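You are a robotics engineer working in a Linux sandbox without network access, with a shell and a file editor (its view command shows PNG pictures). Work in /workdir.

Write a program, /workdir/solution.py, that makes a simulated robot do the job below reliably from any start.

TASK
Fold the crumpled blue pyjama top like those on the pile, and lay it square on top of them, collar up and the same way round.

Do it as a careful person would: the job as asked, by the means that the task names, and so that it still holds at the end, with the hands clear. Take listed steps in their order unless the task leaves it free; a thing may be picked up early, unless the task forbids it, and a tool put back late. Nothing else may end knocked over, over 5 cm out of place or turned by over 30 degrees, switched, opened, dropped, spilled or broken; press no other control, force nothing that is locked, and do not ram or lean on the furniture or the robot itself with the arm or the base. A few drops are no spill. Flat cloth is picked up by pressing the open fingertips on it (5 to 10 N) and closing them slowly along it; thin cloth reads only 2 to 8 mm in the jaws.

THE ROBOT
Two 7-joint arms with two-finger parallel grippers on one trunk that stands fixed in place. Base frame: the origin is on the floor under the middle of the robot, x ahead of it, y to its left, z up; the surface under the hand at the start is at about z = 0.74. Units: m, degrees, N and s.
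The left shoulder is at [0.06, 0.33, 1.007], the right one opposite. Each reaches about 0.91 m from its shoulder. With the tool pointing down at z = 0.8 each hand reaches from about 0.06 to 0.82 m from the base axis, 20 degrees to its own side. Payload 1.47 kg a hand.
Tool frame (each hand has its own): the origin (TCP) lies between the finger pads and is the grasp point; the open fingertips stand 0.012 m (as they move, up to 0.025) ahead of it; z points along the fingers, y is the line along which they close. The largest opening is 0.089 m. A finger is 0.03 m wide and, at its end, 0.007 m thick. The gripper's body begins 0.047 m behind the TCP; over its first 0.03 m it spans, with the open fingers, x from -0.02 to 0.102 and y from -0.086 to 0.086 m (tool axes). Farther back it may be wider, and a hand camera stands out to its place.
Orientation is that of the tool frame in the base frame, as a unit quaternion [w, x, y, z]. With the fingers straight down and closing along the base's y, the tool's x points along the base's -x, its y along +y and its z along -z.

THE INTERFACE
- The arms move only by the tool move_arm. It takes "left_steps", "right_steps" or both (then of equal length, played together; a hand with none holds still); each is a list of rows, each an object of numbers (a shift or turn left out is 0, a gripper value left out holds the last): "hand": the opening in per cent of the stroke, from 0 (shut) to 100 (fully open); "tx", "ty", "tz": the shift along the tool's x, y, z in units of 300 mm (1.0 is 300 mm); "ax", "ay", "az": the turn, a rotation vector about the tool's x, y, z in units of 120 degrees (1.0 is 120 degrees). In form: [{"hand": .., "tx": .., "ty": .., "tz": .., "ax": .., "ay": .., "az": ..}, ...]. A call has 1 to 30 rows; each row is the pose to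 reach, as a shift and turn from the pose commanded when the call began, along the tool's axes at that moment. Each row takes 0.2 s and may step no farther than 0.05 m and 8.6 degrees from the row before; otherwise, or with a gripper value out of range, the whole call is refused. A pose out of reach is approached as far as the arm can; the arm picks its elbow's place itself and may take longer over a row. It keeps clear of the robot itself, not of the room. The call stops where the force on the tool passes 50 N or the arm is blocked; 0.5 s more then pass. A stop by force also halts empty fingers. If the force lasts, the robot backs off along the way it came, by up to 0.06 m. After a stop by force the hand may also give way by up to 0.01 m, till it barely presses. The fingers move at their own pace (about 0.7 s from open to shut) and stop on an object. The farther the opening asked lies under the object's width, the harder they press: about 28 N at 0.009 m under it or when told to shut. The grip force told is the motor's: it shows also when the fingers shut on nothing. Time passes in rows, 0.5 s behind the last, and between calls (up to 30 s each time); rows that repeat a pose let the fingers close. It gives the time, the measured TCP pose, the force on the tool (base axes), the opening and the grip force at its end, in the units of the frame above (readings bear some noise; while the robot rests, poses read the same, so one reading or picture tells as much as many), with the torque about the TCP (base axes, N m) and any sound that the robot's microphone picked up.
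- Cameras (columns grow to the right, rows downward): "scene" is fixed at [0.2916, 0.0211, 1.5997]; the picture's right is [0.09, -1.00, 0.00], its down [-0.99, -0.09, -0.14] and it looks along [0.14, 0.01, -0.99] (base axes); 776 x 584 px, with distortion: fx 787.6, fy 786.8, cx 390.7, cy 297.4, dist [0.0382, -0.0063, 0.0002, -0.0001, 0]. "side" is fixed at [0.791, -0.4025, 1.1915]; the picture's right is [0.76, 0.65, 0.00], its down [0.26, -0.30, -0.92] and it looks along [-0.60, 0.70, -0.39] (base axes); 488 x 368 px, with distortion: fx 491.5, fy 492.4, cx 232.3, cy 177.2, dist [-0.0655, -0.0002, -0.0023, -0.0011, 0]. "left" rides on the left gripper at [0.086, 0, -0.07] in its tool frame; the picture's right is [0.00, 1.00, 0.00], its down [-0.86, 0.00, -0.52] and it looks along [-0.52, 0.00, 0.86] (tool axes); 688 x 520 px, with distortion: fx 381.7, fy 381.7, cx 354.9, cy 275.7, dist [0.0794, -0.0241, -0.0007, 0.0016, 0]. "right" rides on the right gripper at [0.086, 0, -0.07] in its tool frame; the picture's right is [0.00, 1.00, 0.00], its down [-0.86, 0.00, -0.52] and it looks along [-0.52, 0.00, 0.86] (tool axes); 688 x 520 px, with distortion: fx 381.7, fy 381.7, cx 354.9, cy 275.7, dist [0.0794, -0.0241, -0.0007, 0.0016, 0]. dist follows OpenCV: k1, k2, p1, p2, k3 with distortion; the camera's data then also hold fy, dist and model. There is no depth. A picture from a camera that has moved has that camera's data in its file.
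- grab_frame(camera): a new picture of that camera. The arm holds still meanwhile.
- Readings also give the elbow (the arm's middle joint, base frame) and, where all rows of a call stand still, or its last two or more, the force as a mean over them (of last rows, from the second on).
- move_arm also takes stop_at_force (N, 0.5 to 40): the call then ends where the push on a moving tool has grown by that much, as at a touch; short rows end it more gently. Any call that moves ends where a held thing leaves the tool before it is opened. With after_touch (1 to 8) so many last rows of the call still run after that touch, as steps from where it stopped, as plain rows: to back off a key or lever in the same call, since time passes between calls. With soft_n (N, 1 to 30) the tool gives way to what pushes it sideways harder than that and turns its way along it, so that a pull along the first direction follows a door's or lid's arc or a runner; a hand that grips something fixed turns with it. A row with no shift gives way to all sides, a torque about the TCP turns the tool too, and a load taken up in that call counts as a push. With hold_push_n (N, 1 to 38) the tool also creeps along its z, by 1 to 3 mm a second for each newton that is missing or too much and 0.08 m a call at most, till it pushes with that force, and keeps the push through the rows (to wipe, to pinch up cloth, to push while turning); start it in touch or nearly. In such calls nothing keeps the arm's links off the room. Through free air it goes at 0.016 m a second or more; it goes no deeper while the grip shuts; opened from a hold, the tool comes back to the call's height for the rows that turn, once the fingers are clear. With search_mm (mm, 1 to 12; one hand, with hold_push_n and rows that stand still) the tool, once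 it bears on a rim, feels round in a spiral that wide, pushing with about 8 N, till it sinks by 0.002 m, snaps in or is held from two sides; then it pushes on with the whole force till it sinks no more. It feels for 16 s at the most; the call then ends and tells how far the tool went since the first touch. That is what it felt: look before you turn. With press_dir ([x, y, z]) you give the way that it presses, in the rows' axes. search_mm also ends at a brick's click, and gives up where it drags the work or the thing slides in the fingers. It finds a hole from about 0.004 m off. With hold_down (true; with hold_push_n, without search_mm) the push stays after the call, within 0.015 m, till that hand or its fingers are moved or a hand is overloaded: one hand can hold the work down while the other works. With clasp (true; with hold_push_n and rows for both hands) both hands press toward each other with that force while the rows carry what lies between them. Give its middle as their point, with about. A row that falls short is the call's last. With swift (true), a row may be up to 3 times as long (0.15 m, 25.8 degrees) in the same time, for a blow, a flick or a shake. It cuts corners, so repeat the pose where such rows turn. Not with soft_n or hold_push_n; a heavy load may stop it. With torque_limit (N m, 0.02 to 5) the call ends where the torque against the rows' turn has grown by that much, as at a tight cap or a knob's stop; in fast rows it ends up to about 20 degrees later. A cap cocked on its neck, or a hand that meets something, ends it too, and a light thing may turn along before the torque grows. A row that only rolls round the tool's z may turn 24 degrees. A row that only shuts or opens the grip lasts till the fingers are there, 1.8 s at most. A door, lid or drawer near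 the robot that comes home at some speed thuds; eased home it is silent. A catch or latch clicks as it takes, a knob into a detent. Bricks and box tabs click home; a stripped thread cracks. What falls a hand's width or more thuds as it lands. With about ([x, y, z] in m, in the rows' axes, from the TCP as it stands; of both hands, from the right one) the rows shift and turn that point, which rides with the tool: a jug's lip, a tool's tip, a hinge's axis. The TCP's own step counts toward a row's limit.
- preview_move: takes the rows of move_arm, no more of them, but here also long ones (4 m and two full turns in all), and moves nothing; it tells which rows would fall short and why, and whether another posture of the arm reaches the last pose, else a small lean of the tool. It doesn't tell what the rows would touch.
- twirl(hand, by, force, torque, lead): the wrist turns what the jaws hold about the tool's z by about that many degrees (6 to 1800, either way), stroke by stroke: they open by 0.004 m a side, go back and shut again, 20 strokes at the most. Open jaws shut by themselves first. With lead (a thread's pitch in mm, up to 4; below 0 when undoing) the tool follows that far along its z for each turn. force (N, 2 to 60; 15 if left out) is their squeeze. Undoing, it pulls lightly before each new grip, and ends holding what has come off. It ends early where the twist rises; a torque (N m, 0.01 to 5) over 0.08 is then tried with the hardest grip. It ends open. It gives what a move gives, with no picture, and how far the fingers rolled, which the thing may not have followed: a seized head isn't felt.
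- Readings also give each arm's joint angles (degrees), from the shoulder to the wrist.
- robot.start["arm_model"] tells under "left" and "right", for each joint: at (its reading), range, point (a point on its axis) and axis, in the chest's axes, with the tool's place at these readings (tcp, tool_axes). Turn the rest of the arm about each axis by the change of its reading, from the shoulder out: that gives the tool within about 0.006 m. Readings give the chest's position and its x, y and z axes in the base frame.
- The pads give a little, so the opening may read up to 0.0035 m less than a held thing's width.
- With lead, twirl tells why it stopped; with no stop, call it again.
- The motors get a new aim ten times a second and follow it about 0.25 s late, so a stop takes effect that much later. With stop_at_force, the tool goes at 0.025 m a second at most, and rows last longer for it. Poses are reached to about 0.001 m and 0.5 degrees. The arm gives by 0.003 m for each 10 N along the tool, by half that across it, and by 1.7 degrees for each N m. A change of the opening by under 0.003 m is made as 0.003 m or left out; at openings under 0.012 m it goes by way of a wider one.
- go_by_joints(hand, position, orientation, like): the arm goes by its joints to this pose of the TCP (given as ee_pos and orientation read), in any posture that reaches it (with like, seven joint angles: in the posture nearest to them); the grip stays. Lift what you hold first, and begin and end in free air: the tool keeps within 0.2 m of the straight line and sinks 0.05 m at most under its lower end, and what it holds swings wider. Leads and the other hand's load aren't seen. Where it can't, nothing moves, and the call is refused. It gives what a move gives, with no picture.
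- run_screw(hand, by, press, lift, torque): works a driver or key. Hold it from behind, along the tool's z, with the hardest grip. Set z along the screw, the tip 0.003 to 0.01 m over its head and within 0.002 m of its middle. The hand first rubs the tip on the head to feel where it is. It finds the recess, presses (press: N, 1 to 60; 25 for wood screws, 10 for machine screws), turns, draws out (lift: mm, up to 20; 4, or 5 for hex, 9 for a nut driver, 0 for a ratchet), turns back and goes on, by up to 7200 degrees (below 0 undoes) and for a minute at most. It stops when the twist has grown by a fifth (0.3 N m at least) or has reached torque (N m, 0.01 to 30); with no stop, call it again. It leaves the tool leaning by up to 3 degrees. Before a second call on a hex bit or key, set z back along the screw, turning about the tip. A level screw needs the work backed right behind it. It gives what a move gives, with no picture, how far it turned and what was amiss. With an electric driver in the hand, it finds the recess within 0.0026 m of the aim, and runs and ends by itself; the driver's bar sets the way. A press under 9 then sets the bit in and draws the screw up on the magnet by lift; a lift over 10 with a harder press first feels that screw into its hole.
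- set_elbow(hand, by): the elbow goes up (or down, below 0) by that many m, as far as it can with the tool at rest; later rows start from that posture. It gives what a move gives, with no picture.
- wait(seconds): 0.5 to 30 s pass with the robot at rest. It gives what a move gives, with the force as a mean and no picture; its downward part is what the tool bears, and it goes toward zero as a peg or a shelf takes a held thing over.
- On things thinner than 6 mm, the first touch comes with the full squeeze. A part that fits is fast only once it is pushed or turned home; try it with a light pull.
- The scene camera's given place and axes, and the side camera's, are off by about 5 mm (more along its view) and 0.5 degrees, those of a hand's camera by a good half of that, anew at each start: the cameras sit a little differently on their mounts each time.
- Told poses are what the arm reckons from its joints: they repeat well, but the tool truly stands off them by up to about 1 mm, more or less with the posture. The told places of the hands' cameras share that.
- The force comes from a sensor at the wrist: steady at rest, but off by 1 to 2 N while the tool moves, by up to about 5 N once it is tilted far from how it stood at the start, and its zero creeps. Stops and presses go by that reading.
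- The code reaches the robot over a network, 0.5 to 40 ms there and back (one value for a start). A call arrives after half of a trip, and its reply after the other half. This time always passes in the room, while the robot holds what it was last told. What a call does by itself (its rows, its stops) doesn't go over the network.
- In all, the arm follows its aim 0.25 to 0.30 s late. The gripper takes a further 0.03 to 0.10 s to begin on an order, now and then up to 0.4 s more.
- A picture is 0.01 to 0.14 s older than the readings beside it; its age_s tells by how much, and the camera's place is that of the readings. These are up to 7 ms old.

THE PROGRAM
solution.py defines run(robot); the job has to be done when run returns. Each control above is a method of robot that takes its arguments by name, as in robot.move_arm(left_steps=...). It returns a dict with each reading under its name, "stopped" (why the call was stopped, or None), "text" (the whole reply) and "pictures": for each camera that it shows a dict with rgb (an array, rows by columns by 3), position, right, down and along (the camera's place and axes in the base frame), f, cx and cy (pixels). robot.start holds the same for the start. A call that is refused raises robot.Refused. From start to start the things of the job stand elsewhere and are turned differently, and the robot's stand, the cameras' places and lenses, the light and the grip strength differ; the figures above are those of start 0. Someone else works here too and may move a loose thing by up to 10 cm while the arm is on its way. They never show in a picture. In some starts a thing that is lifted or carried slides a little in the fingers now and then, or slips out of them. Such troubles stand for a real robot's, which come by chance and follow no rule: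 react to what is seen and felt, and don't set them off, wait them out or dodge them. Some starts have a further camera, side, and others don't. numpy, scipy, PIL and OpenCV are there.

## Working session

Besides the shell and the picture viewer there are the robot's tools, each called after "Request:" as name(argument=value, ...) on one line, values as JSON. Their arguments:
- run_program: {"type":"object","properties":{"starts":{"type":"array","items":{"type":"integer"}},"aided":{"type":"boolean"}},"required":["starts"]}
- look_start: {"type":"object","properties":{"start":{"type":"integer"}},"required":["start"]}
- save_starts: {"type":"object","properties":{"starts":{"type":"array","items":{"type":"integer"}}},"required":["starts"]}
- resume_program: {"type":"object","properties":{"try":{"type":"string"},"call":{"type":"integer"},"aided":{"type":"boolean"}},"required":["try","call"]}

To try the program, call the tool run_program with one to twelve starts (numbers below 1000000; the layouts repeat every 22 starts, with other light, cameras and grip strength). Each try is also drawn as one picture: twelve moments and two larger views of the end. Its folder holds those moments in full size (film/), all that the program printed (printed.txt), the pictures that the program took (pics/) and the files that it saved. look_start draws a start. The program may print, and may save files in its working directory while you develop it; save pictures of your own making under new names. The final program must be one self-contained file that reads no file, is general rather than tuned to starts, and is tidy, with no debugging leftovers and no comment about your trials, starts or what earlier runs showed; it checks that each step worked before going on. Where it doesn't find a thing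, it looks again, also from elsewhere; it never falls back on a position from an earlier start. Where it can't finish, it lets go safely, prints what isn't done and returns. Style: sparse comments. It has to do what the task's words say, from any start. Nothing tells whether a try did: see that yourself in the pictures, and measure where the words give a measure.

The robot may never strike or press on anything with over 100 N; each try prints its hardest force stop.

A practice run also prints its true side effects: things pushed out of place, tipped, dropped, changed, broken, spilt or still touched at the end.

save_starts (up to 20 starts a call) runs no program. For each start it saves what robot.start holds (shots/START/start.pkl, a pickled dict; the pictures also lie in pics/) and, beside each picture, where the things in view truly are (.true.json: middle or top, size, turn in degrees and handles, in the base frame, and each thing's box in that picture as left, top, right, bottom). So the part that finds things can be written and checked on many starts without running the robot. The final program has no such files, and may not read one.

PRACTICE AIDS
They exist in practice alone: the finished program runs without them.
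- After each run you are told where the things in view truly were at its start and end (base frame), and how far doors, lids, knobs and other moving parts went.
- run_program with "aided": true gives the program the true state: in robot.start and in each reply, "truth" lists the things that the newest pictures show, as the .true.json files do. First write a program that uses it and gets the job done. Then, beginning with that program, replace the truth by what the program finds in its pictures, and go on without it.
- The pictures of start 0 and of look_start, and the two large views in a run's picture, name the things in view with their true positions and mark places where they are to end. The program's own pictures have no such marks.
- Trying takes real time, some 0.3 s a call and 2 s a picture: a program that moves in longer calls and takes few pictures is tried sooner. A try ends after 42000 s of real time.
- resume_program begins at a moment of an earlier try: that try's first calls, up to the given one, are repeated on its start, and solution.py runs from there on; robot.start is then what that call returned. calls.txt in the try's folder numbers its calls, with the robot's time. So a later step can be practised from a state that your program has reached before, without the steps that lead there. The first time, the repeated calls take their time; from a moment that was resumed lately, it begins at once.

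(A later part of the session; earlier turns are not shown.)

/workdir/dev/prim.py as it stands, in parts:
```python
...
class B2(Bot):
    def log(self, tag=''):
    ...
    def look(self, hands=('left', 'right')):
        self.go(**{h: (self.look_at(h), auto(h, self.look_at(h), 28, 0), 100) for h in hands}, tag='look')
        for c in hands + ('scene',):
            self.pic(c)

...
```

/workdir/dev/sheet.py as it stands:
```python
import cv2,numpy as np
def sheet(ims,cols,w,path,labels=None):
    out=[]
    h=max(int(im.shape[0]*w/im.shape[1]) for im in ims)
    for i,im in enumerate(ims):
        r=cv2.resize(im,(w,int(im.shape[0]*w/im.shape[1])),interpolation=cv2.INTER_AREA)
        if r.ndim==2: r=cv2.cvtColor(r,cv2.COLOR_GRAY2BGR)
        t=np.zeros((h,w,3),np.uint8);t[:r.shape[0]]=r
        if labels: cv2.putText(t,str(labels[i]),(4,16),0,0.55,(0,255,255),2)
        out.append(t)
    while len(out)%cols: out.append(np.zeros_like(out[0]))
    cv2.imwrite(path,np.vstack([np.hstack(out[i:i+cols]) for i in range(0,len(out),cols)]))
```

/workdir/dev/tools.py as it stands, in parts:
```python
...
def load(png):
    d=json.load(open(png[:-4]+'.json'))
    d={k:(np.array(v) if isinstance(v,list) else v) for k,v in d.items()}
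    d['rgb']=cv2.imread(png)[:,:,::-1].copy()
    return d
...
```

View /workdir/view/a.png

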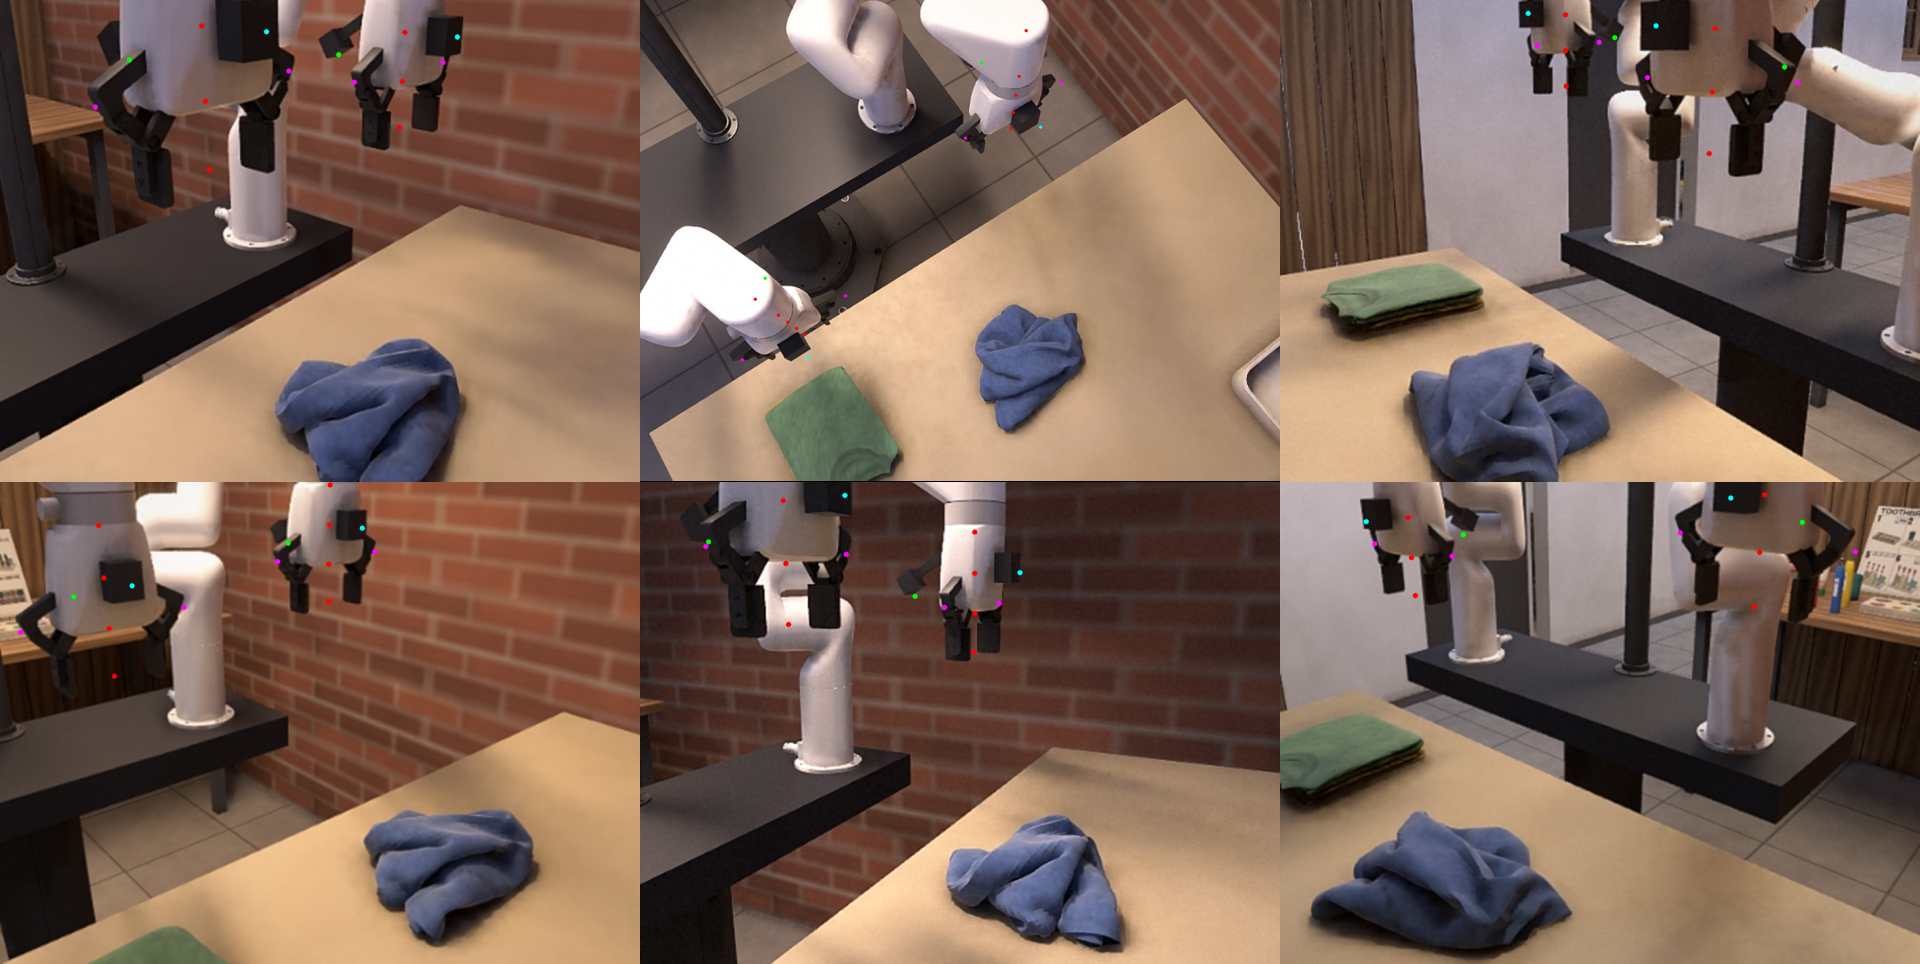

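```bash
cd /workdir; mkdir -p src; cat > src/a_head.py <<'E'
"""Spread a crumpled top, fold it like those on the pile and lay it on them.

A hand pose is [x, y, z, yaw, lean_x, lean_y]: the place of the shut fingertips,
the heading of the camera's side, and the way the fingers lean (degrees).
"""
import itertools
import math

import cv2
import numpy as np
from scipy import ndimage, optimize
from scipy.spatial.transform import Rotation

HANDS = ('left', 'right')
SIDE = {'left': 1, 'right': -1}
TIP = 0.025
STROKE = 0.089


class Trouble(Exception):
    """A step failed; the job goes on from a new look."""


class GiveUp(Exception):
    """The job can't be finished."""


def unit(v):
    v = np.asarray(v, float)
    return v / np.maximum(np.linalg.norm(v, axis=-1, keepdims=True), 1e-9)


def length(v):
    return np.linalg.norm(v, axis=-1)


def across(v):
    return np.stack([-v[..., 1], v[..., 0]], -1)


def heading(v):
    return np.degrees(np.arctan2(v[..., 1], v[..., 0]))


def way(degrees):
    return np.stack([np.cos(np.radians(degrees)), np.sin(np.radians(degrees))], -1)


def wrap(degrees, period=360):
    return (degrees + period / 2) % period - period / 2

E
cat > src/b_arms.py <<'E'

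# ---------------------------------------------------------------- arms

UPPER_ARM, FOREARM, WRIST_OFFSET, HAND_LENGTH = 0.298, 0.351, 0.076, 0.272
HAND_BALLS = np.array([[0, 0, -0.025, 0.028], [0, 0.035, -0.09, 0.04], [0, -0.035, -0.09, 0.04],
                       [-0.01, 0, -0.135, 0.06], [0.095, 0, -0.11, 0.028], [0, 0, -0.2, 0.05],
                       [0, 0, -0.27, 0.058]])
ARM_RADII = np.r_[HAND_BALLS[:, 3], 0.072, 0.055, 0.055, 0.06, 0.072]


def tool_axes(poses):
    poses = np.atleast_2d(poses)
    lean = Rotation.from_rotvec(np.c_[poses[:, 5], -poses[:, 4], np.zeros(len(poses))], degrees=True)
    return (lean * Rotation.from_euler('z', poses[:, 3:4], degrees=True)).as_matrix() * [1, -1, -1]


def lean_axis(poses):
    angle = np.radians(length(poses[:, 4:]))[:, None]
    return np.c_[unit(poses[:, 4:]) * np.sin(angle), -np.cos(angle)]


def shifted(pose, x=0.0, y=0.0, z=0.0):
    return pose + [x, y, z, 0, 0, 0]


class Arms:
    """Reach, clearance and motion of the two arms."""

    def __init__(self, robot):
        self.robot = robot
        self.state = dict(robot.start)
        self.shoulder = {'left': np.array([0.06, 0.33, 1.007]), 'right': np.array([0.06, -0.33, 1.007])}

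    def bearing(self, hand, points):
        return heading(np.asarray(points)[..., :2] - self.shoulder[hand][:2])

    def pose(self, hand):
        w, x, y, z = self.state[hand + '_orientation']
        axes = Rotation.from_quat([x, y, z, w]).as_matrix()
        tip = np.array(self.state[hand + '_ee_pos']) + TIP * axes[:, 2]
        lean = unit(axes[:2, 2]) * math.degrees(math.acos(min(1.0, -axes[2, 2])))
        yaw = heading((tool_axes(np.r_[tip, 0, lean])[0].T @ axes)[:2, 0] * [1, -1])
        wound = self.bearing(hand, tip) + SIDE[hand] * self.state[hand + '_joint angles'][6]
        return np.r_[tip, wound + wrap(yaw - wound), lean]

    def gap(self, hand):
        return self.state[hand + '_finger_gap']

    def force(self, hand):
        return np.array(self.state[hand + '_ft_force'])

    def wrist(self, hand, poses):
        axis = lean_axis(poses)
        flange = poses[:, :3] - HAND_LENGTH * axis
        out = unit((flange - self.shoulder[hand]) * [1, 1, 0])
        return flange - WRIST_OFFSET * unit(out - (out * axis).sum(1, keepdims=True) * axis)

    def extension(self, hand, poses):
        return length(self.wrist(hand, np.atleast_2d(poses)) - self.shoulder[hand])

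    def reaches(self, hand, poses):
        poses = np.atleast_2d(poses)
        span = self.extension(hand, poses)
        return (span < 0.638) & (span > 0.17) & (abs(poses[:, 3] - self.bearing(hand, poses)) < 135)

    def leaned(self, hand, poses):
        """The poses, leaning outward or inward as far as the arm's reach needs."""
        poses = np.array(np.atleast_2d(poses), float)
        out = way(self.bearing(hand, poses))
        for _ in range(45):
            span = self.extension(hand, poses)
            far = (span > 0.63) & (length(poses[:, 4:]) < np.where(poses[:, 2] > 0.9, 70, 52))
            near = (span < 0.19) & ((poses[:, 4:] * out).sum(1) > -15)
            if not (far | near).any():
                break
            poses[:, 4:] += 1.5 * out * (far * 1.0 - near)[:, None]
        return poses

    def balls(self, hand, poses):
        poses = np.atleast_2d(poses)
        wrist = self.wrist(hand, poses)
        chord = wrist - self.shoulder[hand]
        span = np.clip(length(chord), 0.1, UPPER_ARM + FOREARM - 1e-3)[:, None]
        chord = unit(chord)
        along = (UPPER_ARM ** 2 - FOREARM ** 2 + span ** 2) / (2 * span)
        up = unit([0, 0, 1] - chord[:, 2:] * chord)
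        elbow = self.shoulder[hand] + along * chord + np.sqrt(np.maximum(UPPER_ARM ** 2 - along ** 2, 0)) * up
        forearm = wrist[:, None] + np.linspace(0, 1, 5)[:, None] * (elbow - wrist)[:, None]
        tool = poses[:, None, :3] + np.einsum('nij,kj->nki', tool_axes(poses), HAND_BALLS[:, :3])
        return np.concatenate([tool, forearm], 1)

    def clearance(self, left, right):
        a, b = self.balls('left', left), self.balls('right', right)
        return (length(a[:, :, None] - b[:, None]) - ARM_RADII[:, None] - ARM_RADII).min((1, 2))

    def trace(self, keys, begin=None, step=0.045):
        """Poses, row by row, along the straight legs between the key poses."""
        keys = {h: np.vstack([begin[h] if begin else self.pose(h), k]) for h, k in keys.items()}
        count = min(len(k) for k in keys.values())
        ticks = np.linspace(0, count - 1, 24 * (count - 1) + 1)
        fine = {h: self.leaned(h, np.c_[[np.interp(ticks, range(count), c) for c in k.T]].T)
                for h, k in keys.items()}
        effort = np.zeros(len(ticks) - 1)
        for h, poses in fine.items():
            poses[0] = keys[h][0]
            change = np.diff(poses, axis=0)
            turn = np.hypot(change[:, 3], length(change[:, 4:]))
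            effort = np.maximum(effort, np.maximum(length(change[:, :3]) / step, turn / 7.0))
        spent = np.r_[0, np.cumsum(effort + 1e-6)]
        marks = np.concatenate([np.linspace(a, b, math.ceil(b - a - 0.05) + 1)[1:]
                                for a, b in zip(spent[:-1:24], spent[24::24])] + [spent[-1:]])
        marks = np.unique(marks)
        return {h: np.c_[[np.interp(marks, spent, c) for c in poses.T]].T for h, poses in fine.items()}

    def feasible(self, rows, others=None, margin=0.012):
        if not all(self.reaches(h, poses).all() for h, poses in rows.items()):
            return False
        both = {h: rows[h] if h in rows else (others[h] if others else self.pose(h)) for h in HANDS}
        return self.clearance(both['left'], both['right']).min() > margin

    def play(self, rows, gaps=None, **options):
        """Send poses row by row, with one opening or one for each row."""
        count = len(next(iter(rows.values())))
        for first in range(0, count, 30):
            steps = {}
            for hand, poses in rows.items():
                now = self.pose(hand)
                axes = tool_axes(now)[0]
                part = poses[first:first + 30]
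                turned = tool_axes(part)
                shifts = (part[:, :3] - TIP * turned[:, :, 2] - now[:3] + TIP * axes[:, 2]) @ axes
                turns = Rotation.from_matrix(axes.T @ turned).as_rotvec(degrees=True)
                values = np.c_[shifts / 0.3, turns / 120]
                values[0] /= max(1, length(shifts[0]) / 0.049, length(turns[0]) / 8.4)
                for i in range(1, len(values)):
                    change = values[i] - values[i - 1]
                    over = max(1, length(change[:3]) * 0.3 / 0.049, length(change[3:]) * 120 / 8.4)
                    values[i] = values[i - 1] + change / over
                steps[hand + '_steps'] = [dict(zip(('tx', 'ty', 'tz', 'ax', 'ay', 'az'), row))
                                          for row in values.tolist()]
                if gaps is not None:
                    for row, gap in zip(steps[hand + '_steps'], np.broadcast_to(gaps, count)[first:]):
                        row['hand'] = min(100.0, 100 * float(gap) / STROKE)
            self.state = self.robot.move_arm(**steps, **options)
            if self.state['stopped'] and 'stop_at_force' not in options:
                raise Trouble(self.state['stopped'])

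    def move(self, keys, gaps=None, step=0.045, **options):
        self.play(self.trace(keys, step=step), gaps, **options)

    def travel(self, goals, gaps=None):
        """Move through free air, one hand after the other if they would meet."""
        rows = self.trace(goals)
        now = {h: self.pose(h) for h in HANDS}
        least = min(0.012, self.clearance(now['left'], now['right'])[0] - 0.003)
        if self.clearance(*(rows.get(h, now[h]) for h in HANDS)).min() > least:
            return self.play(rows, gaps)
        for order in itertools.permutations(goals):
            at, legs = dict(now), []
            for hand in order:
                leg = self.trace({hand: goals[hand]})
                if self.clearance(*(leg.get(h, at[h]) for h in HANDS)).min() <= least:
                    break
                at[hand] = leg[hand][-1]
                legs.append(leg)
            else:
                for leg in legs:
                    self.play(leg, gaps)
                return
        raise Trouble('the arms are in each other\'s way')

    def unwind(self, hand, pose):
        """Go to the pose with the elbow up and the wrist far from its limits."""
        pose = self.leaned(hand, pose)[0]
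        axes = tool_axes(pose)[0]
        x, y, z, w = Rotation.from_matrix(axes).as_quat().tolist()
        bearing = float(self.bearing(hand, pose))
        like = [-SIDE[hand] * bearing, -10, 0, 95, 0, 65, SIDE[hand] * float(pose[3] - bearing)]
        try:
            self.state = self.robot.go_by_joints(hand=hand, position=(pose[:3] - TIP * axes[:, 2]).tolist(),
                                                 orientation=[w, x, y, z], like=like)
        except self.robot.Refused:
            self.travel({hand: [pose]})

    def elbow_astray(self, hand):
        return length(self.balls(hand, self.pose(hand))[0, -1] - self.state[hand + '_elbow']) > 0.09

    def grip_choices(self, hand, point, closing, care):
        """Poses for a pinch at the point with their costs; the jaws should close along `closing`."""
        bearing = self.bearing(hand, point)
        yaws = heading(closing) + 90 + np.arange(-360, 360, 15.0)
        yaws = yaws[abs(yaws - bearing) < 122]
        yaw, pitch, roll = (g.ravel() for g in np.meshgrid(yaws, np.arange(-20, 51, 5.0), [-10.0, -5, 0, 5, 10]))
        lean = way(yaw) * pitch[:, None] + across(way(yaw)) * roll[:, None]
        poses = np.c_[np.tile(point, (len(yaw), 1)), yaw, lean]
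        cost = (care * (wrap(yaw - heading(closing) - 90, 180) / 30) ** 2 + (pitch / 28) ** 2 + (roll / 9) ** 2
                + 0.5 * ((yaw - bearing) / 90) ** 2)
        good = self.reaches(hand, poses) & self.reaches(hand, shifted(poses, z=0.04))
        order = np.argsort(cost[good])
        return poses[good][order], cost[good][order]

    def grips(self, wanted, care=1.0, limit=4):
        """The cheapest sets of pinch poses for {hand: (point, closing)} that keep the hands apart."""
        choices = {h: self.grip_choices(h, *w, care) for h, w in wanted.items()}
        if not all(len(cost) for _, cost in choices.values()):
            return []
        if len(wanted) == 1:
            (hand, (poses, cost)), = choices.items()
            return [(cost[0], {hand: poses[0]})]
        (left, left_cost), (right, right_cost) = ((p[:150], c[:150]) for p, c in (choices[h] for h in HANDS))
        a, b = self.balls('left', left).astype(np.float32), self.balls('right', right).astype(np.float32)
        total = left_cost[:, None] + right_cost
        found = []
        order = np.argsort(total, axis=None)
        for batch in np.array_split(order, max(1, len(order) // 1500)):
            i, j = np.unravel_index(batch, total.shape)
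            room = (length(a[i][:, :, None] - b[j][:, None]) - ARM_RADII[:, None] - ARM_RADII).min((1, 2))
            for k in np.flatnonzero(room > 0.022):
                pair = {'left': left[i[k]], 'right': right[j[k]]}
                if all(max(abs(pair[h][3:] - other[h][3:]).max() for h in HANDS) > 14 for _, other in found):
                    found.append((total[i[k], j[k]], pair))
                    if len(found) == limit:
                        return found
        return found

E
cat > src/c_sight.py <<'E'

# ---------------------------------------------------------------- pictures

CELL = 0.002
MAP_X, MAP_Y = np.arange(0.1, 1.15, CELL), np.arange(-1.1, 1.1, CELL)
HAND_CAMERA = np.array([0.086, 0.0, -0.07 - TIP])


def to_cells(points):
    """Base x, y -> column, row of the table map."""
    return (np.asarray(points)[..., ::-1] - [MAP_Y[0], MAP_X[0]]) / CELL


def from_cells(cells):
    return (np.asarray(cells, float) * CELL + [MAP_Y[0], MAP_X[0]])[..., ::-1]


def sample(layer, points, order=1):
    cells = to_cells(points)
    return ndimage.map_coordinates(layer, [cells[..., 1], cells[..., 0]], order=order, mode='nearest')


def project(picture, points):
    offset = (points - picture['position']).astype(np.float32)
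    depth = np.maximum(offset @ picture['along'].astype(np.float32), 1e-3)
    x, y = (offset @ picture[k].astype(np.float32) / depth for k in ('right', 'down'))
    k1, k2, p1, p2, k3 = map(float, picture.get('dist', np.zeros(5)))
    r2 = np.minimum(x * x + y * y, 2.0)
    gain = 1 + r2 * (k1 + r2 * (k2 + r2 * k3))
    u = picture['cx'] + picture['f'] * (x * gain + 2 * p1 * x * y + p2 * (r2 + 2 * x * x))
    v = picture['cy'] + picture.get('fy', picture['f']) * (y * gain + p1 * (r2 + 2 * y * y) + 2 * p2 * x * y)
    return u.astype(np.float32), v.astype(np.float32)


def unproject(picture, pixels, z):
    lens = np.array([[picture['f'], 0, picture['cx']], [0, picture.get('fy', picture['f']), picture['cy']], [0, 0, 1]])
    flat = cv2.undistortPoints(np.asarray(pixels, float).reshape(-1, 1, 2), lens,
                               np.asarray(picture.get('dist', np.zeros(5)), float))[:, 0]
    rays = picture['along'] + flat[:, :1] * picture['right'] + flat[:, 1:] * picture['down']
    return (picture['position'] + rays * (z - picture['position'][2]) / rays[:, 2:])[:, :2]


def past_fingers(picture):
    """The pixels of a hand camera's picture that the open fingers leave free."""
    rows, columns = picture['rgb'].shape[:2]
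    free = np.zeros((rows, columns), np.uint8)
    free[5:-3, 3:-3] = 1
    for side in (1, -1):
        edge = np.array([[0.32, 0.135], [0.255, 0.33], [0.34, 0.8], [1.2, 0.8], [0.52, 0.135]]) * [side, 1]
        cv2.fillPoly(free, [np.int32(edge * picture['f'] + [picture['cx'], picture['cy']])], 0)
    return free


def blueness(rgb):
    r, g, b = cv2.split(cv2.GaussianBlur(rgb.astype(np.float32), (0, 0), 0.8))
    return np.clip(0.5 + (b - 0.8 * r - 0.2 * g - 3) / (b + r + 14) * 4 - 0.1, 0, 1)


def greenness(rgb):
    r, g, b = cv2.split(cv2.GaussianBlur(rgb.astype(np.float32), (0, 0), 0.8))
    return np.clip(0.5 + (g - np.maximum(r, b) - 2) / (g + 14) * 6, 0, 1)


def plain(rgb):
    """One where the picture shows a warm, even surface."""
    soft = np.log(cv2.GaussianBlur(rgb.astype(np.float32), (0, 0), 1.5) + 12)
    slope = np.hypot(cv2.Sobel(soft, -1, 1, 0), cv2.Sobel(soft, -1, 0, 1)).max(2) / 8
    return ((slope < 0.011) & (soft[..., 0] > soft[..., 2])).astype(np.float32)


class Map:
    """Hand camera pictures laid on a level plane."""

    def __init__(self, pictures, z):
        self.pictures = pictures
        plane = np.stack([*np.meshgrid(MAP_X, MAP_Y, indexing='ij'), np.full((len(MAP_X), len(MAP_Y)), z)], -1)
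        self.lookups, self.weights = [], []
        for picture in pictures:
            lookup = project(picture, plane)
            steep = (picture['position'][2] - z) / length(plane - picture['position'])
            self.lookups.append(lookup)
            self.weights.append(cv2.remap(past_fingers(picture), *lookup, cv2.INTER_NEAREST) * steep ** 12)
        self.seen = sum(self.weights) > 0

    def layers(self, measure):
        return [cv2.remap(measure(p['rgb']), *lookup, cv2.INTER_LINEAR)
                for p, lookup in zip(self.pictures, self.lookups)]

    def layer(self, measure):
        return sum(w * part for w, part in zip(self.weights, self.layers(measure))) / (sum(self.weights) + 1e-12)


def largest(mask):
    mask = cv2.morphologyEx(mask.astype(np.uint8), cv2.MORPH_OPEN, np.ones((2, 2), np.uint8), anchor=(0, 0))
    labels, count = ndimage.label(mask)
    if not count:
        return mask > 0
    return labels == 1 + np.argmax(np.bincount(labels.ravel())[1:])


def resample(loop, spacing):
    loop = np.vstack([loop, loop[:1]])
    run = np.r_[0, np.cumsum(length(np.diff(loop, axis=0)))]
    marks = np.arange(0, run[-1], spacing)
    return np.c_[np.interp(marks, run, loop[:, 0]), np.interp(marks, run, loop[:, 1])]


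def signed_distance(mask):
    mask = mask.astype(np.uint8)
    outside, inside = (cv2.distanceTransform(m, cv2.DIST_L2, 5) for m in (1 - mask, mask))
    return np.where(mask, 0.5 - inside, outside - 0.5) * CELL


class Blob:
    """A silhouette on the map."""

    def __init__(self, mask):
        self.mask = mask
        self.area = mask.sum() * CELL ** 2
        self.centre = from_cells(np.argwhere(mask).mean(0)[::-1])
        self.distance = signed_distance(mask)
        contour = max(cv2.findContours(mask.astype(np.uint8), cv2.RETR_EXTERNAL, cv2.CHAIN_APPROX_NONE)[0], key=len)
        smooth = ndimage.gaussian_filter1d(from_cells(contour[:, 0]), 1.0, axis=0, mode='wrap')
        self.outline = resample(smooth, 0.003)

    def tips(self, arm=9):
        """Convex corners of the outline as (point, inward direction, angle), sharpest first."""
        before, after = (unit(np.roll(self.outline, k, 0) - self.outline) for k in (arm, -arm))
        inward = unit(before + after)
        angle = np.degrees(np.arccos(np.clip((before * after).sum(1), -1, 1)))
        angle[sample(self.distance, self.outline + 0.008 * inward) > 0] = 180
        sharpest = (angle == ndimage.minimum_filter1d(angle, 13, mode='wrap')) & (angle < 145)
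        return sorted(((self.outline[i], inward[i], angle[i]) for i in np.flatnonzero(sharpest)), key=lambda t: t[2])

E
cat > dev/t_seg.py <<'E'
import sys;sys.path.insert(0,'/workdir/dev')
from tools import load,sheet,glob,pickle
exec(''.join(open(f'/workdir/src/{n}.py').read() for n in ('a_head','b_arms','c_sight')))
ims=[]
for k in range(22):
    s=pickle.load(open(f'shots/{k}/start.pkl','rb'))
    p=s['pictures'][('left','right')[k%2]]
    im=p['rgb'][:,:,::-1].copy()
    im[plain(p['rgb'])==0]//=2
    for m,c in ((blueness(p['rgb'])>0.5,(0,0,255)),(greenness(p['rgb'])>0.5,(255,0,255)),(past_fingers(p),(0,255,255))):
        cv2.drawContours(im,cv2.findContours(m.astype(np.uint8),cv2.RETR_LIST,cv2.CHAIN_APPROX_NONE)[0],-1,c,2)
    ims.append(im)
sheet(ims,6,330,'view/a.png')
E
python3 dev/t_seg.py
```

```text
(no output)
```

View /workdir/view/a.png

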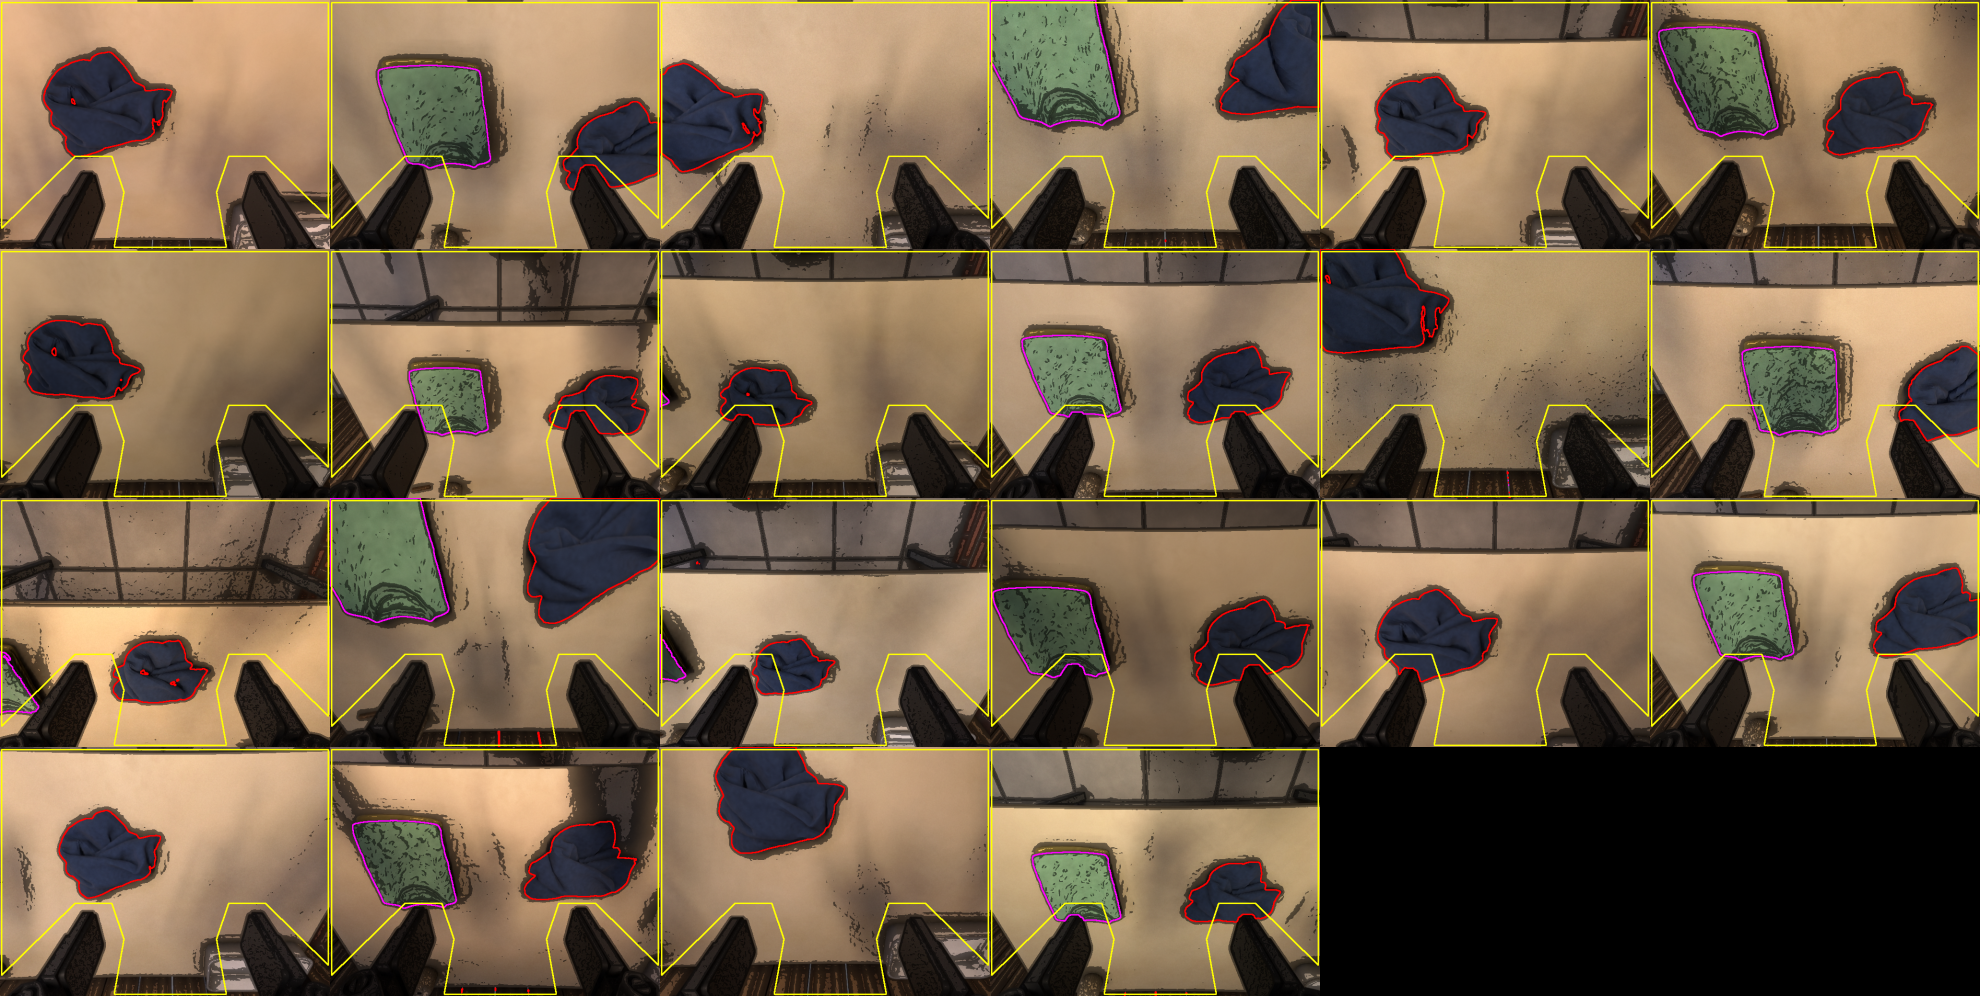

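```bash
cd /workdir; ls; ls src dev runs; cat src/a_head.py src/b_arms.py
```

```text
dev
pics
runs
shots
solution.py
src
start0
view
dev:
base.py
brief.py
e1.py
e2.py
ids.py
kin.py
prim.py
sheet.py
show.py
t_seg.py
tools.py

runs:
003_start0
004_start0
004_start10
004_start13
004_start15
004_start17
004_start18
004_start19
004_start2
004_start3
004_start4
004_start6
004_start8
005_start0
005_start10
005_start13
005_start2
005_start3
005_start8

src:
a_head.py
b_arms.py
c_sight.py
"""Spread a crumpled top, fold it like those on the pile and lay it on them.

A hand pose is [x, y, z, yaw, lean_x, lean_y]: the place of the shut fingertips,
the heading of the camera's side, and the way the fingers lean (degrees).
"""
import itertools
import math

import cv2
import numpy as np
from scipy import ndimage, optimize
from scipy.spatial.transform import Rotation

HANDS = ('left', 'right')
SIDE = {'left': 1, 'right': -1}
TIP = 0.025
STROKE = 0.089


class Trouble(Exception):
    """A step failed; the job goes on from a new look."""


class GiveUp(Exception):
    """The job can't be finished."""


def unit(v):
    v = np.asarray(v, float)
    return v / np.maximum(np.linalg.norm(v, axis=-1, keepdims=True), 1e-9)


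def length(v):
    return np.linalg.norm(v, axis=-1)


def across(v):
    return np.stack([-v[..., 1], v[..., 0]], -1)


def heading(v):
    return np.degrees(np.arctan2(v[..., 1], v[..., 0]))


def way(degrees):
    return np.stack([np.cos(np.radians(degrees)), np.sin(np.radians(degrees))], -1)


def wrap(degrees, period=360):
    return (degrees + period / 2) % period - period / 2


# ---------------------------------------------------------------- arms

UPPER_ARM, FOREARM, WRIST_OFFSET, HAND_LENGTH = 0.298, 0.351, 0.076, 0.272
HAND_BALLS = np.array([[0, 0, -0.025, 0.028], [0, 0.035, -0.09, 0.04], [0, -0.035, -0.09, 0.04],
                       [-0.01, 0, -0.135, 0.06], [0.095, 0, -0.11, 0.028], [0, 0, -0.2, 0.05],
                       [0, 0, -0.27, 0.058]])
ARM_RADII = np.r_[HAND_BALLS[:, 3], 0.072, 0.055, 0.055, 0.06, 0.072]


def tool_axes(poses):
    poses = np.atleast_2d(poses)
    lean = Rotation.from_rotvec(np.c_[poses[:, 5], -poses[:, 4], np.zeros(len(poses))], degrees=True)
    return (lean * Rotation.from_euler('z', poses[:, 3:4], degrees=True)).as_matrix() * [1, -1, -1]


def lean_axis(poses):
    angle = np.radians(length(poses[:, 4:]))[:, None]
    return np.c_[unit(poses[:, 4:]) * np.sin(angle), -np.cos(angle)]


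def shifted(pose, x=0.0, y=0.0, z=0.0):
    return pose + [x, y, z, 0, 0, 0]


class Arms:
    """Reach, clearance and motion of the two arms."""

    def __init__(self, robot):
        self.robot = robot
        self.state = dict(robot.start)
        self.shoulder = {'left': np.array([0.06, 0.33, 1.007]), 'right': np.array([0.06, -0.33, 1.007])}

    def bearing(self, hand, points):
        return heading(np.asarray(points)[..., :2] - self.shoulder[hand][:2])

    def pose(self, hand):
        w, x, y, z = self.state[hand + '_orientation']
        axes = Rotation.from_quat([x, y, z, w]).as_matrix()
        tip = np.array(self.state[hand + '_ee_pos']) + TIP * axes[:, 2]
        lean = unit(axes[:2, 2]) * math.degrees(math.acos(min(1.0, -axes[2, 2])))
        yaw = heading((tool_axes(np.r_[tip, 0, lean])[0].T @ axes)[:2, 0] * [1, -1])
        wound = self.bearing(hand, tip) + SIDE[hand] * self.state[hand + '_joint angles'][6]
        return np.r_[tip, wound + wrap(yaw - wound), lean]

    def gap(self, hand):
        return self.state[hand + '_finger_gap']

    def force(self, hand):
        return np.array(self.state[hand + '_ft_force'])

    def wrist(self, hand, poses):
        axis = lean_axis(poses)
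        flange = poses[:, :3] - HAND_LENGTH * axis
        out = unit((flange - self.shoulder[hand]) * [1, 1, 0])
        return flange - WRIST_OFFSET * unit(out - (out * axis).sum(1, keepdims=True) * axis)

    def extension(self, hand, poses):
        return length(self.wrist(hand, np.atleast_2d(poses)) - self.shoulder[hand])

    def reaches(self, hand, poses):
        poses = np.atleast_2d(poses)
        span = self.extension(hand, poses)
        return (span < 0.638) & (span > 0.17) & (abs(poses[:, 3] - self.bearing(hand, poses)) < 135)

    def leaned(self, hand, poses):
        """The poses, leaning outward or inward as far as the arm's reach needs."""
        poses = np.array(np.atleast_2d(poses), float)
        out = way(self.bearing(hand, poses))
        for _ in range(45):
            span = self.extension(hand, poses)
            far = (span > 0.63) & (length(poses[:, 4:]) < np.where(poses[:, 2] > 0.9, 70, 52))
            near = (span < 0.19) & ((poses[:, 4:] * out).sum(1) > -15)
            if not (far | near).any():
                break
            poses[:, 4:] += 1.5 * out * (far * 1.0 - near)[:, None]
        return poses

    def balls(self, hand, poses):
        poses = np.atleast_2d(poses)
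        wrist = self.wrist(hand, poses)
        chord = wrist - self.shoulder[hand]
        span = np.clip(length(chord), 0.1, UPPER_ARM + FOREARM - 1e-3)[:, None]
        chord = unit(chord)
        along = (UPPER_ARM ** 2 - FOREARM ** 2 + span ** 2) / (2 * span)
        up = unit([0, 0, 1] - chord[:, 2:] * chord)
        elbow = self.shoulder[hand] + along * chord + np.sqrt(np.maximum(UPPER_ARM ** 2 - along ** 2, 0)) * up
        forearm = wrist[:, None] + np.linspace(0, 1, 5)[:, None] * (elbow - wrist)[:, None]
        tool = poses[:, None, :3] + np.einsum('nij,kj->nki', tool_axes(poses), HAND_BALLS[:, :3])
        return np.concatenate([tool, forearm], 1)

    def clearance(self, left, right):
        a, b = self.balls('left', left), self.balls('right', right)
        return (length(a[:, :, None] - b[:, None]) - ARM_RADII[:, None] - ARM_RADII).min((1, 2))

    def trace(self, keys, begin=None, step=0.045):
        """Poses, row by row, along the straight legs between the key poses."""
        keys = {h: np.vstack([begin[h] if begin else self.pose(h), k]) for h, k in keys.items()}
        count = min(len(k) for k in keys.values())
        ticks = np.linspace(0, count - 1, 24 * (count - 1) + 1)
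        fine = {h: self.leaned(h, np.c_[[np.interp(ticks, range(count), c) for c in k.T]].T)
                for h, k in keys.items()}
        effort = np.zeros(len(ticks) - 1)
        for h, poses in fine.items():
            poses[0] = keys[h][0]
            change = np.diff(poses, axis=0)
            turn = np.hypot(change[:, 3], length(change[:, 4:]))
            effort = np.maximum(effort, np.maximum(length(change[:, :3]) / step, turn / 7.0))
        spent = np.r_[0, np.cumsum(effort + 1e-6)]
        marks = np.concatenate([np.linspace(a, b, math.ceil(b - a - 0.05) + 1)[1:]
                                for a, b in zip(spent[:-1:24], spent[24::24])] + [spent[-1:]])
        marks = np.unique(marks)
        return {h: np.c_[[np.interp(marks, spent, c) for c in poses.T]].T for h, poses in fine.items()}

    def feasible(self, rows, others=None, margin=0.012):
        if not all(self.reaches(h, poses).all() for h, poses in rows.items()):
            return False
        both = {h: rows[h] if h in rows else (others[h] if others else self.pose(h)) for h in HANDS}
        return self.clearance(both['left'], both['right']).min() > margin

    def play(self, rows, gaps=None, **options):
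        """Send poses row by row, with one opening or one for each row."""
        count = len(next(iter(rows.values())))
        for first in range(0, count, 30):
            steps = {}
            for hand, poses in rows.items():
                now = self.pose(hand)
                axes = tool_axes(now)[0]
                part = poses[first:first + 30]
                turned = tool_axes(part)
                shifts = (part[:, :3] - TIP * turned[:, :, 2] - now[:3] + TIP * axes[:, 2]) @ axes
                turns = Rotation.from_matrix(axes.T @ turned).as_rotvec(degrees=True)
                values = np.c_[shifts / 0.3, turns / 120]
                values[0] /= max(1, length(shifts[0]) / 0.049, length(turns[0]) / 8.4)
                for i in range(1, len(values)):
                    change = values[i] - values[i - 1]
                    over = max(1, length(change[:3]) * 0.3 / 0.049, length(change[3:]) * 120 / 8.4)
                    values[i] = values[i - 1] + change / over
                steps[hand + '_steps'] = [dict(zip(('tx', 'ty', 'tz', 'ax', 'ay', 'az'), row))
                                          for row in values.tolist()]
                if gaps is not None:
                    for row, gap in zip(steps[hand + '_steps'], np.broadcast_to(gaps, count)[first:]):
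                        row['hand'] = min(100.0, 100 * float(gap) / STROKE)
            self.state = self.robot.move_arm(**steps, **options)
            if self.state['stopped'] and 'stop_at_force' not in options:
                raise Trouble(self.state['stopped'])

    def move(self, keys, gaps=None, step=0.045, **options):
        self.play(self.trace(keys, step=step), gaps, **options)

    def travel(self, goals, gaps=None):
        """Move through free air, one hand after the other if they would meet."""
        rows = self.trace(goals)
        now = {h: self.pose(h) for h in HANDS}
        least = min(0.012, self.clearance(now['left'], now['right'])[0] - 0.003)
        if self.clearance(*(rows.get(h, now[h]) for h in HANDS)).min() > least:
            return self.play(rows, gaps)
        for order in itertools.permutations(goals):
            at, legs = dict(now), []
            for hand in order:
                leg = self.trace({hand: goals[hand]})
                if self.clearance(*(leg.get(h, at[h]) for h in HANDS)).min() <= least:
                    break
                at[hand] = leg[hand][-1]
                legs.append(leg)
            else:
                for leg in legs:
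                    self.play(leg, gaps)
                return
        raise Trouble('the arms are in each other\'s way')

    def unwind(self, hand, pose):
        """Go to the pose with the elbow up and the wrist far from its limits."""
        pose = self.leaned(hand, pose)[0]
        axes = tool_axes(pose)[0]
        x, y, z, w = Rotation.from_matrix(axes).as_quat().tolist()
        bearing = float(self.bearing(hand, pose))
        like = [-SIDE[hand] * bearing, -10, 0, 95, 0, 65, SIDE[hand] * float(pose[3] - bearing)]
        try:
            self.state = self.robot.go_by_joints(hand=hand, position=(pose[:3] - TIP * axes[:, 2]).tolist(),
                                                 orientation=[w, x, y, z], like=like)
        except self.robot.Refused:
            self.travel({hand: [pose]})

    def elbow_astray(self, hand):
        return length(self.balls(hand, self.pose(hand))[0, -1] - self.state[hand + '_elbow']) > 0.09

    def grip_choices(self, hand, point, closing, care):
        """Poses for a pinch at the point with their costs; the jaws should close along `closing`."""
        bearing = self.bearing(hand, point)
        yaws = heading(closing) + 90 + np.arange(-360, 360, 15.0)
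        yaws = yaws[abs(yaws - bearing) < 122]
        yaw, pitch, roll = (g.ravel() for g in np.meshgrid(yaws, np.arange(-20, 51, 5.0), [-10.0, -5, 0, 5, 10]))
        lean = way(yaw) * pitch[:, None] + across(way(yaw)) * roll[:, None]
        poses = np.c_[np.tile(point, (len(yaw), 1)), yaw, lean]
        cost = (care * (wrap(yaw - heading(closing) - 90, 180) / 30) ** 2 + (pitch / 28) ** 2 + (roll / 9) ** 2
                + 0.5 * ((yaw - bearing) / 90) ** 2)
        good = self.reaches(hand, poses) & self.reaches(hand, shifted(poses, z=0.04))
        order = np.argsort(cost[good])
        return poses[good][order], cost[good][order]

    def grips(self, wanted, care=1.0, limit=4):
        """The cheapest sets of pinch poses for {hand: (point, closing)} that keep the hands apart."""
        choices = {h: self.grip_choices(h, *w, care) for h, w in wanted.items()}
        if not all(len(cost) for _, cost in choices.values()):
            return []
        if len(wanted) == 1:
            (hand, (poses, cost)), = choices.items()
            return [(cost[0], {hand: poses[0]})]
        (left, left_cost), (right, right_cost) = ((p[:150], c[:150]) for p, c in (choices[h] for h in HANDS))
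        a, b = self.balls('left', left).astype(np.float32), self.balls('right', right).astype(np.float32)
        total = left_cost[:, None] + right_cost
        found = []
        order = np.argsort(total, axis=None)
        for batch in np.array_split(order, max(1, len(order) // 1500)):
            i, j = np.unravel_index(batch, total.shape)
            room = (length(a[i][:, :, None] - b[j][:, None]) - ARM_RADII[:, None] - ARM_RADII).min((1, 2))
            for k in np.flatnonzero(room > 0.022):
                pair = {'left': left[i[k]], 'right': right[j[k]]}
                if all(max(abs(pair[h][3:] - other[h][3:]).max() for h in HANDS) > 14 for _, other in found):
                    found.append((total[i[k], j[k]], pair))
                    if len(found) == limit:
                        return found
        return found
```

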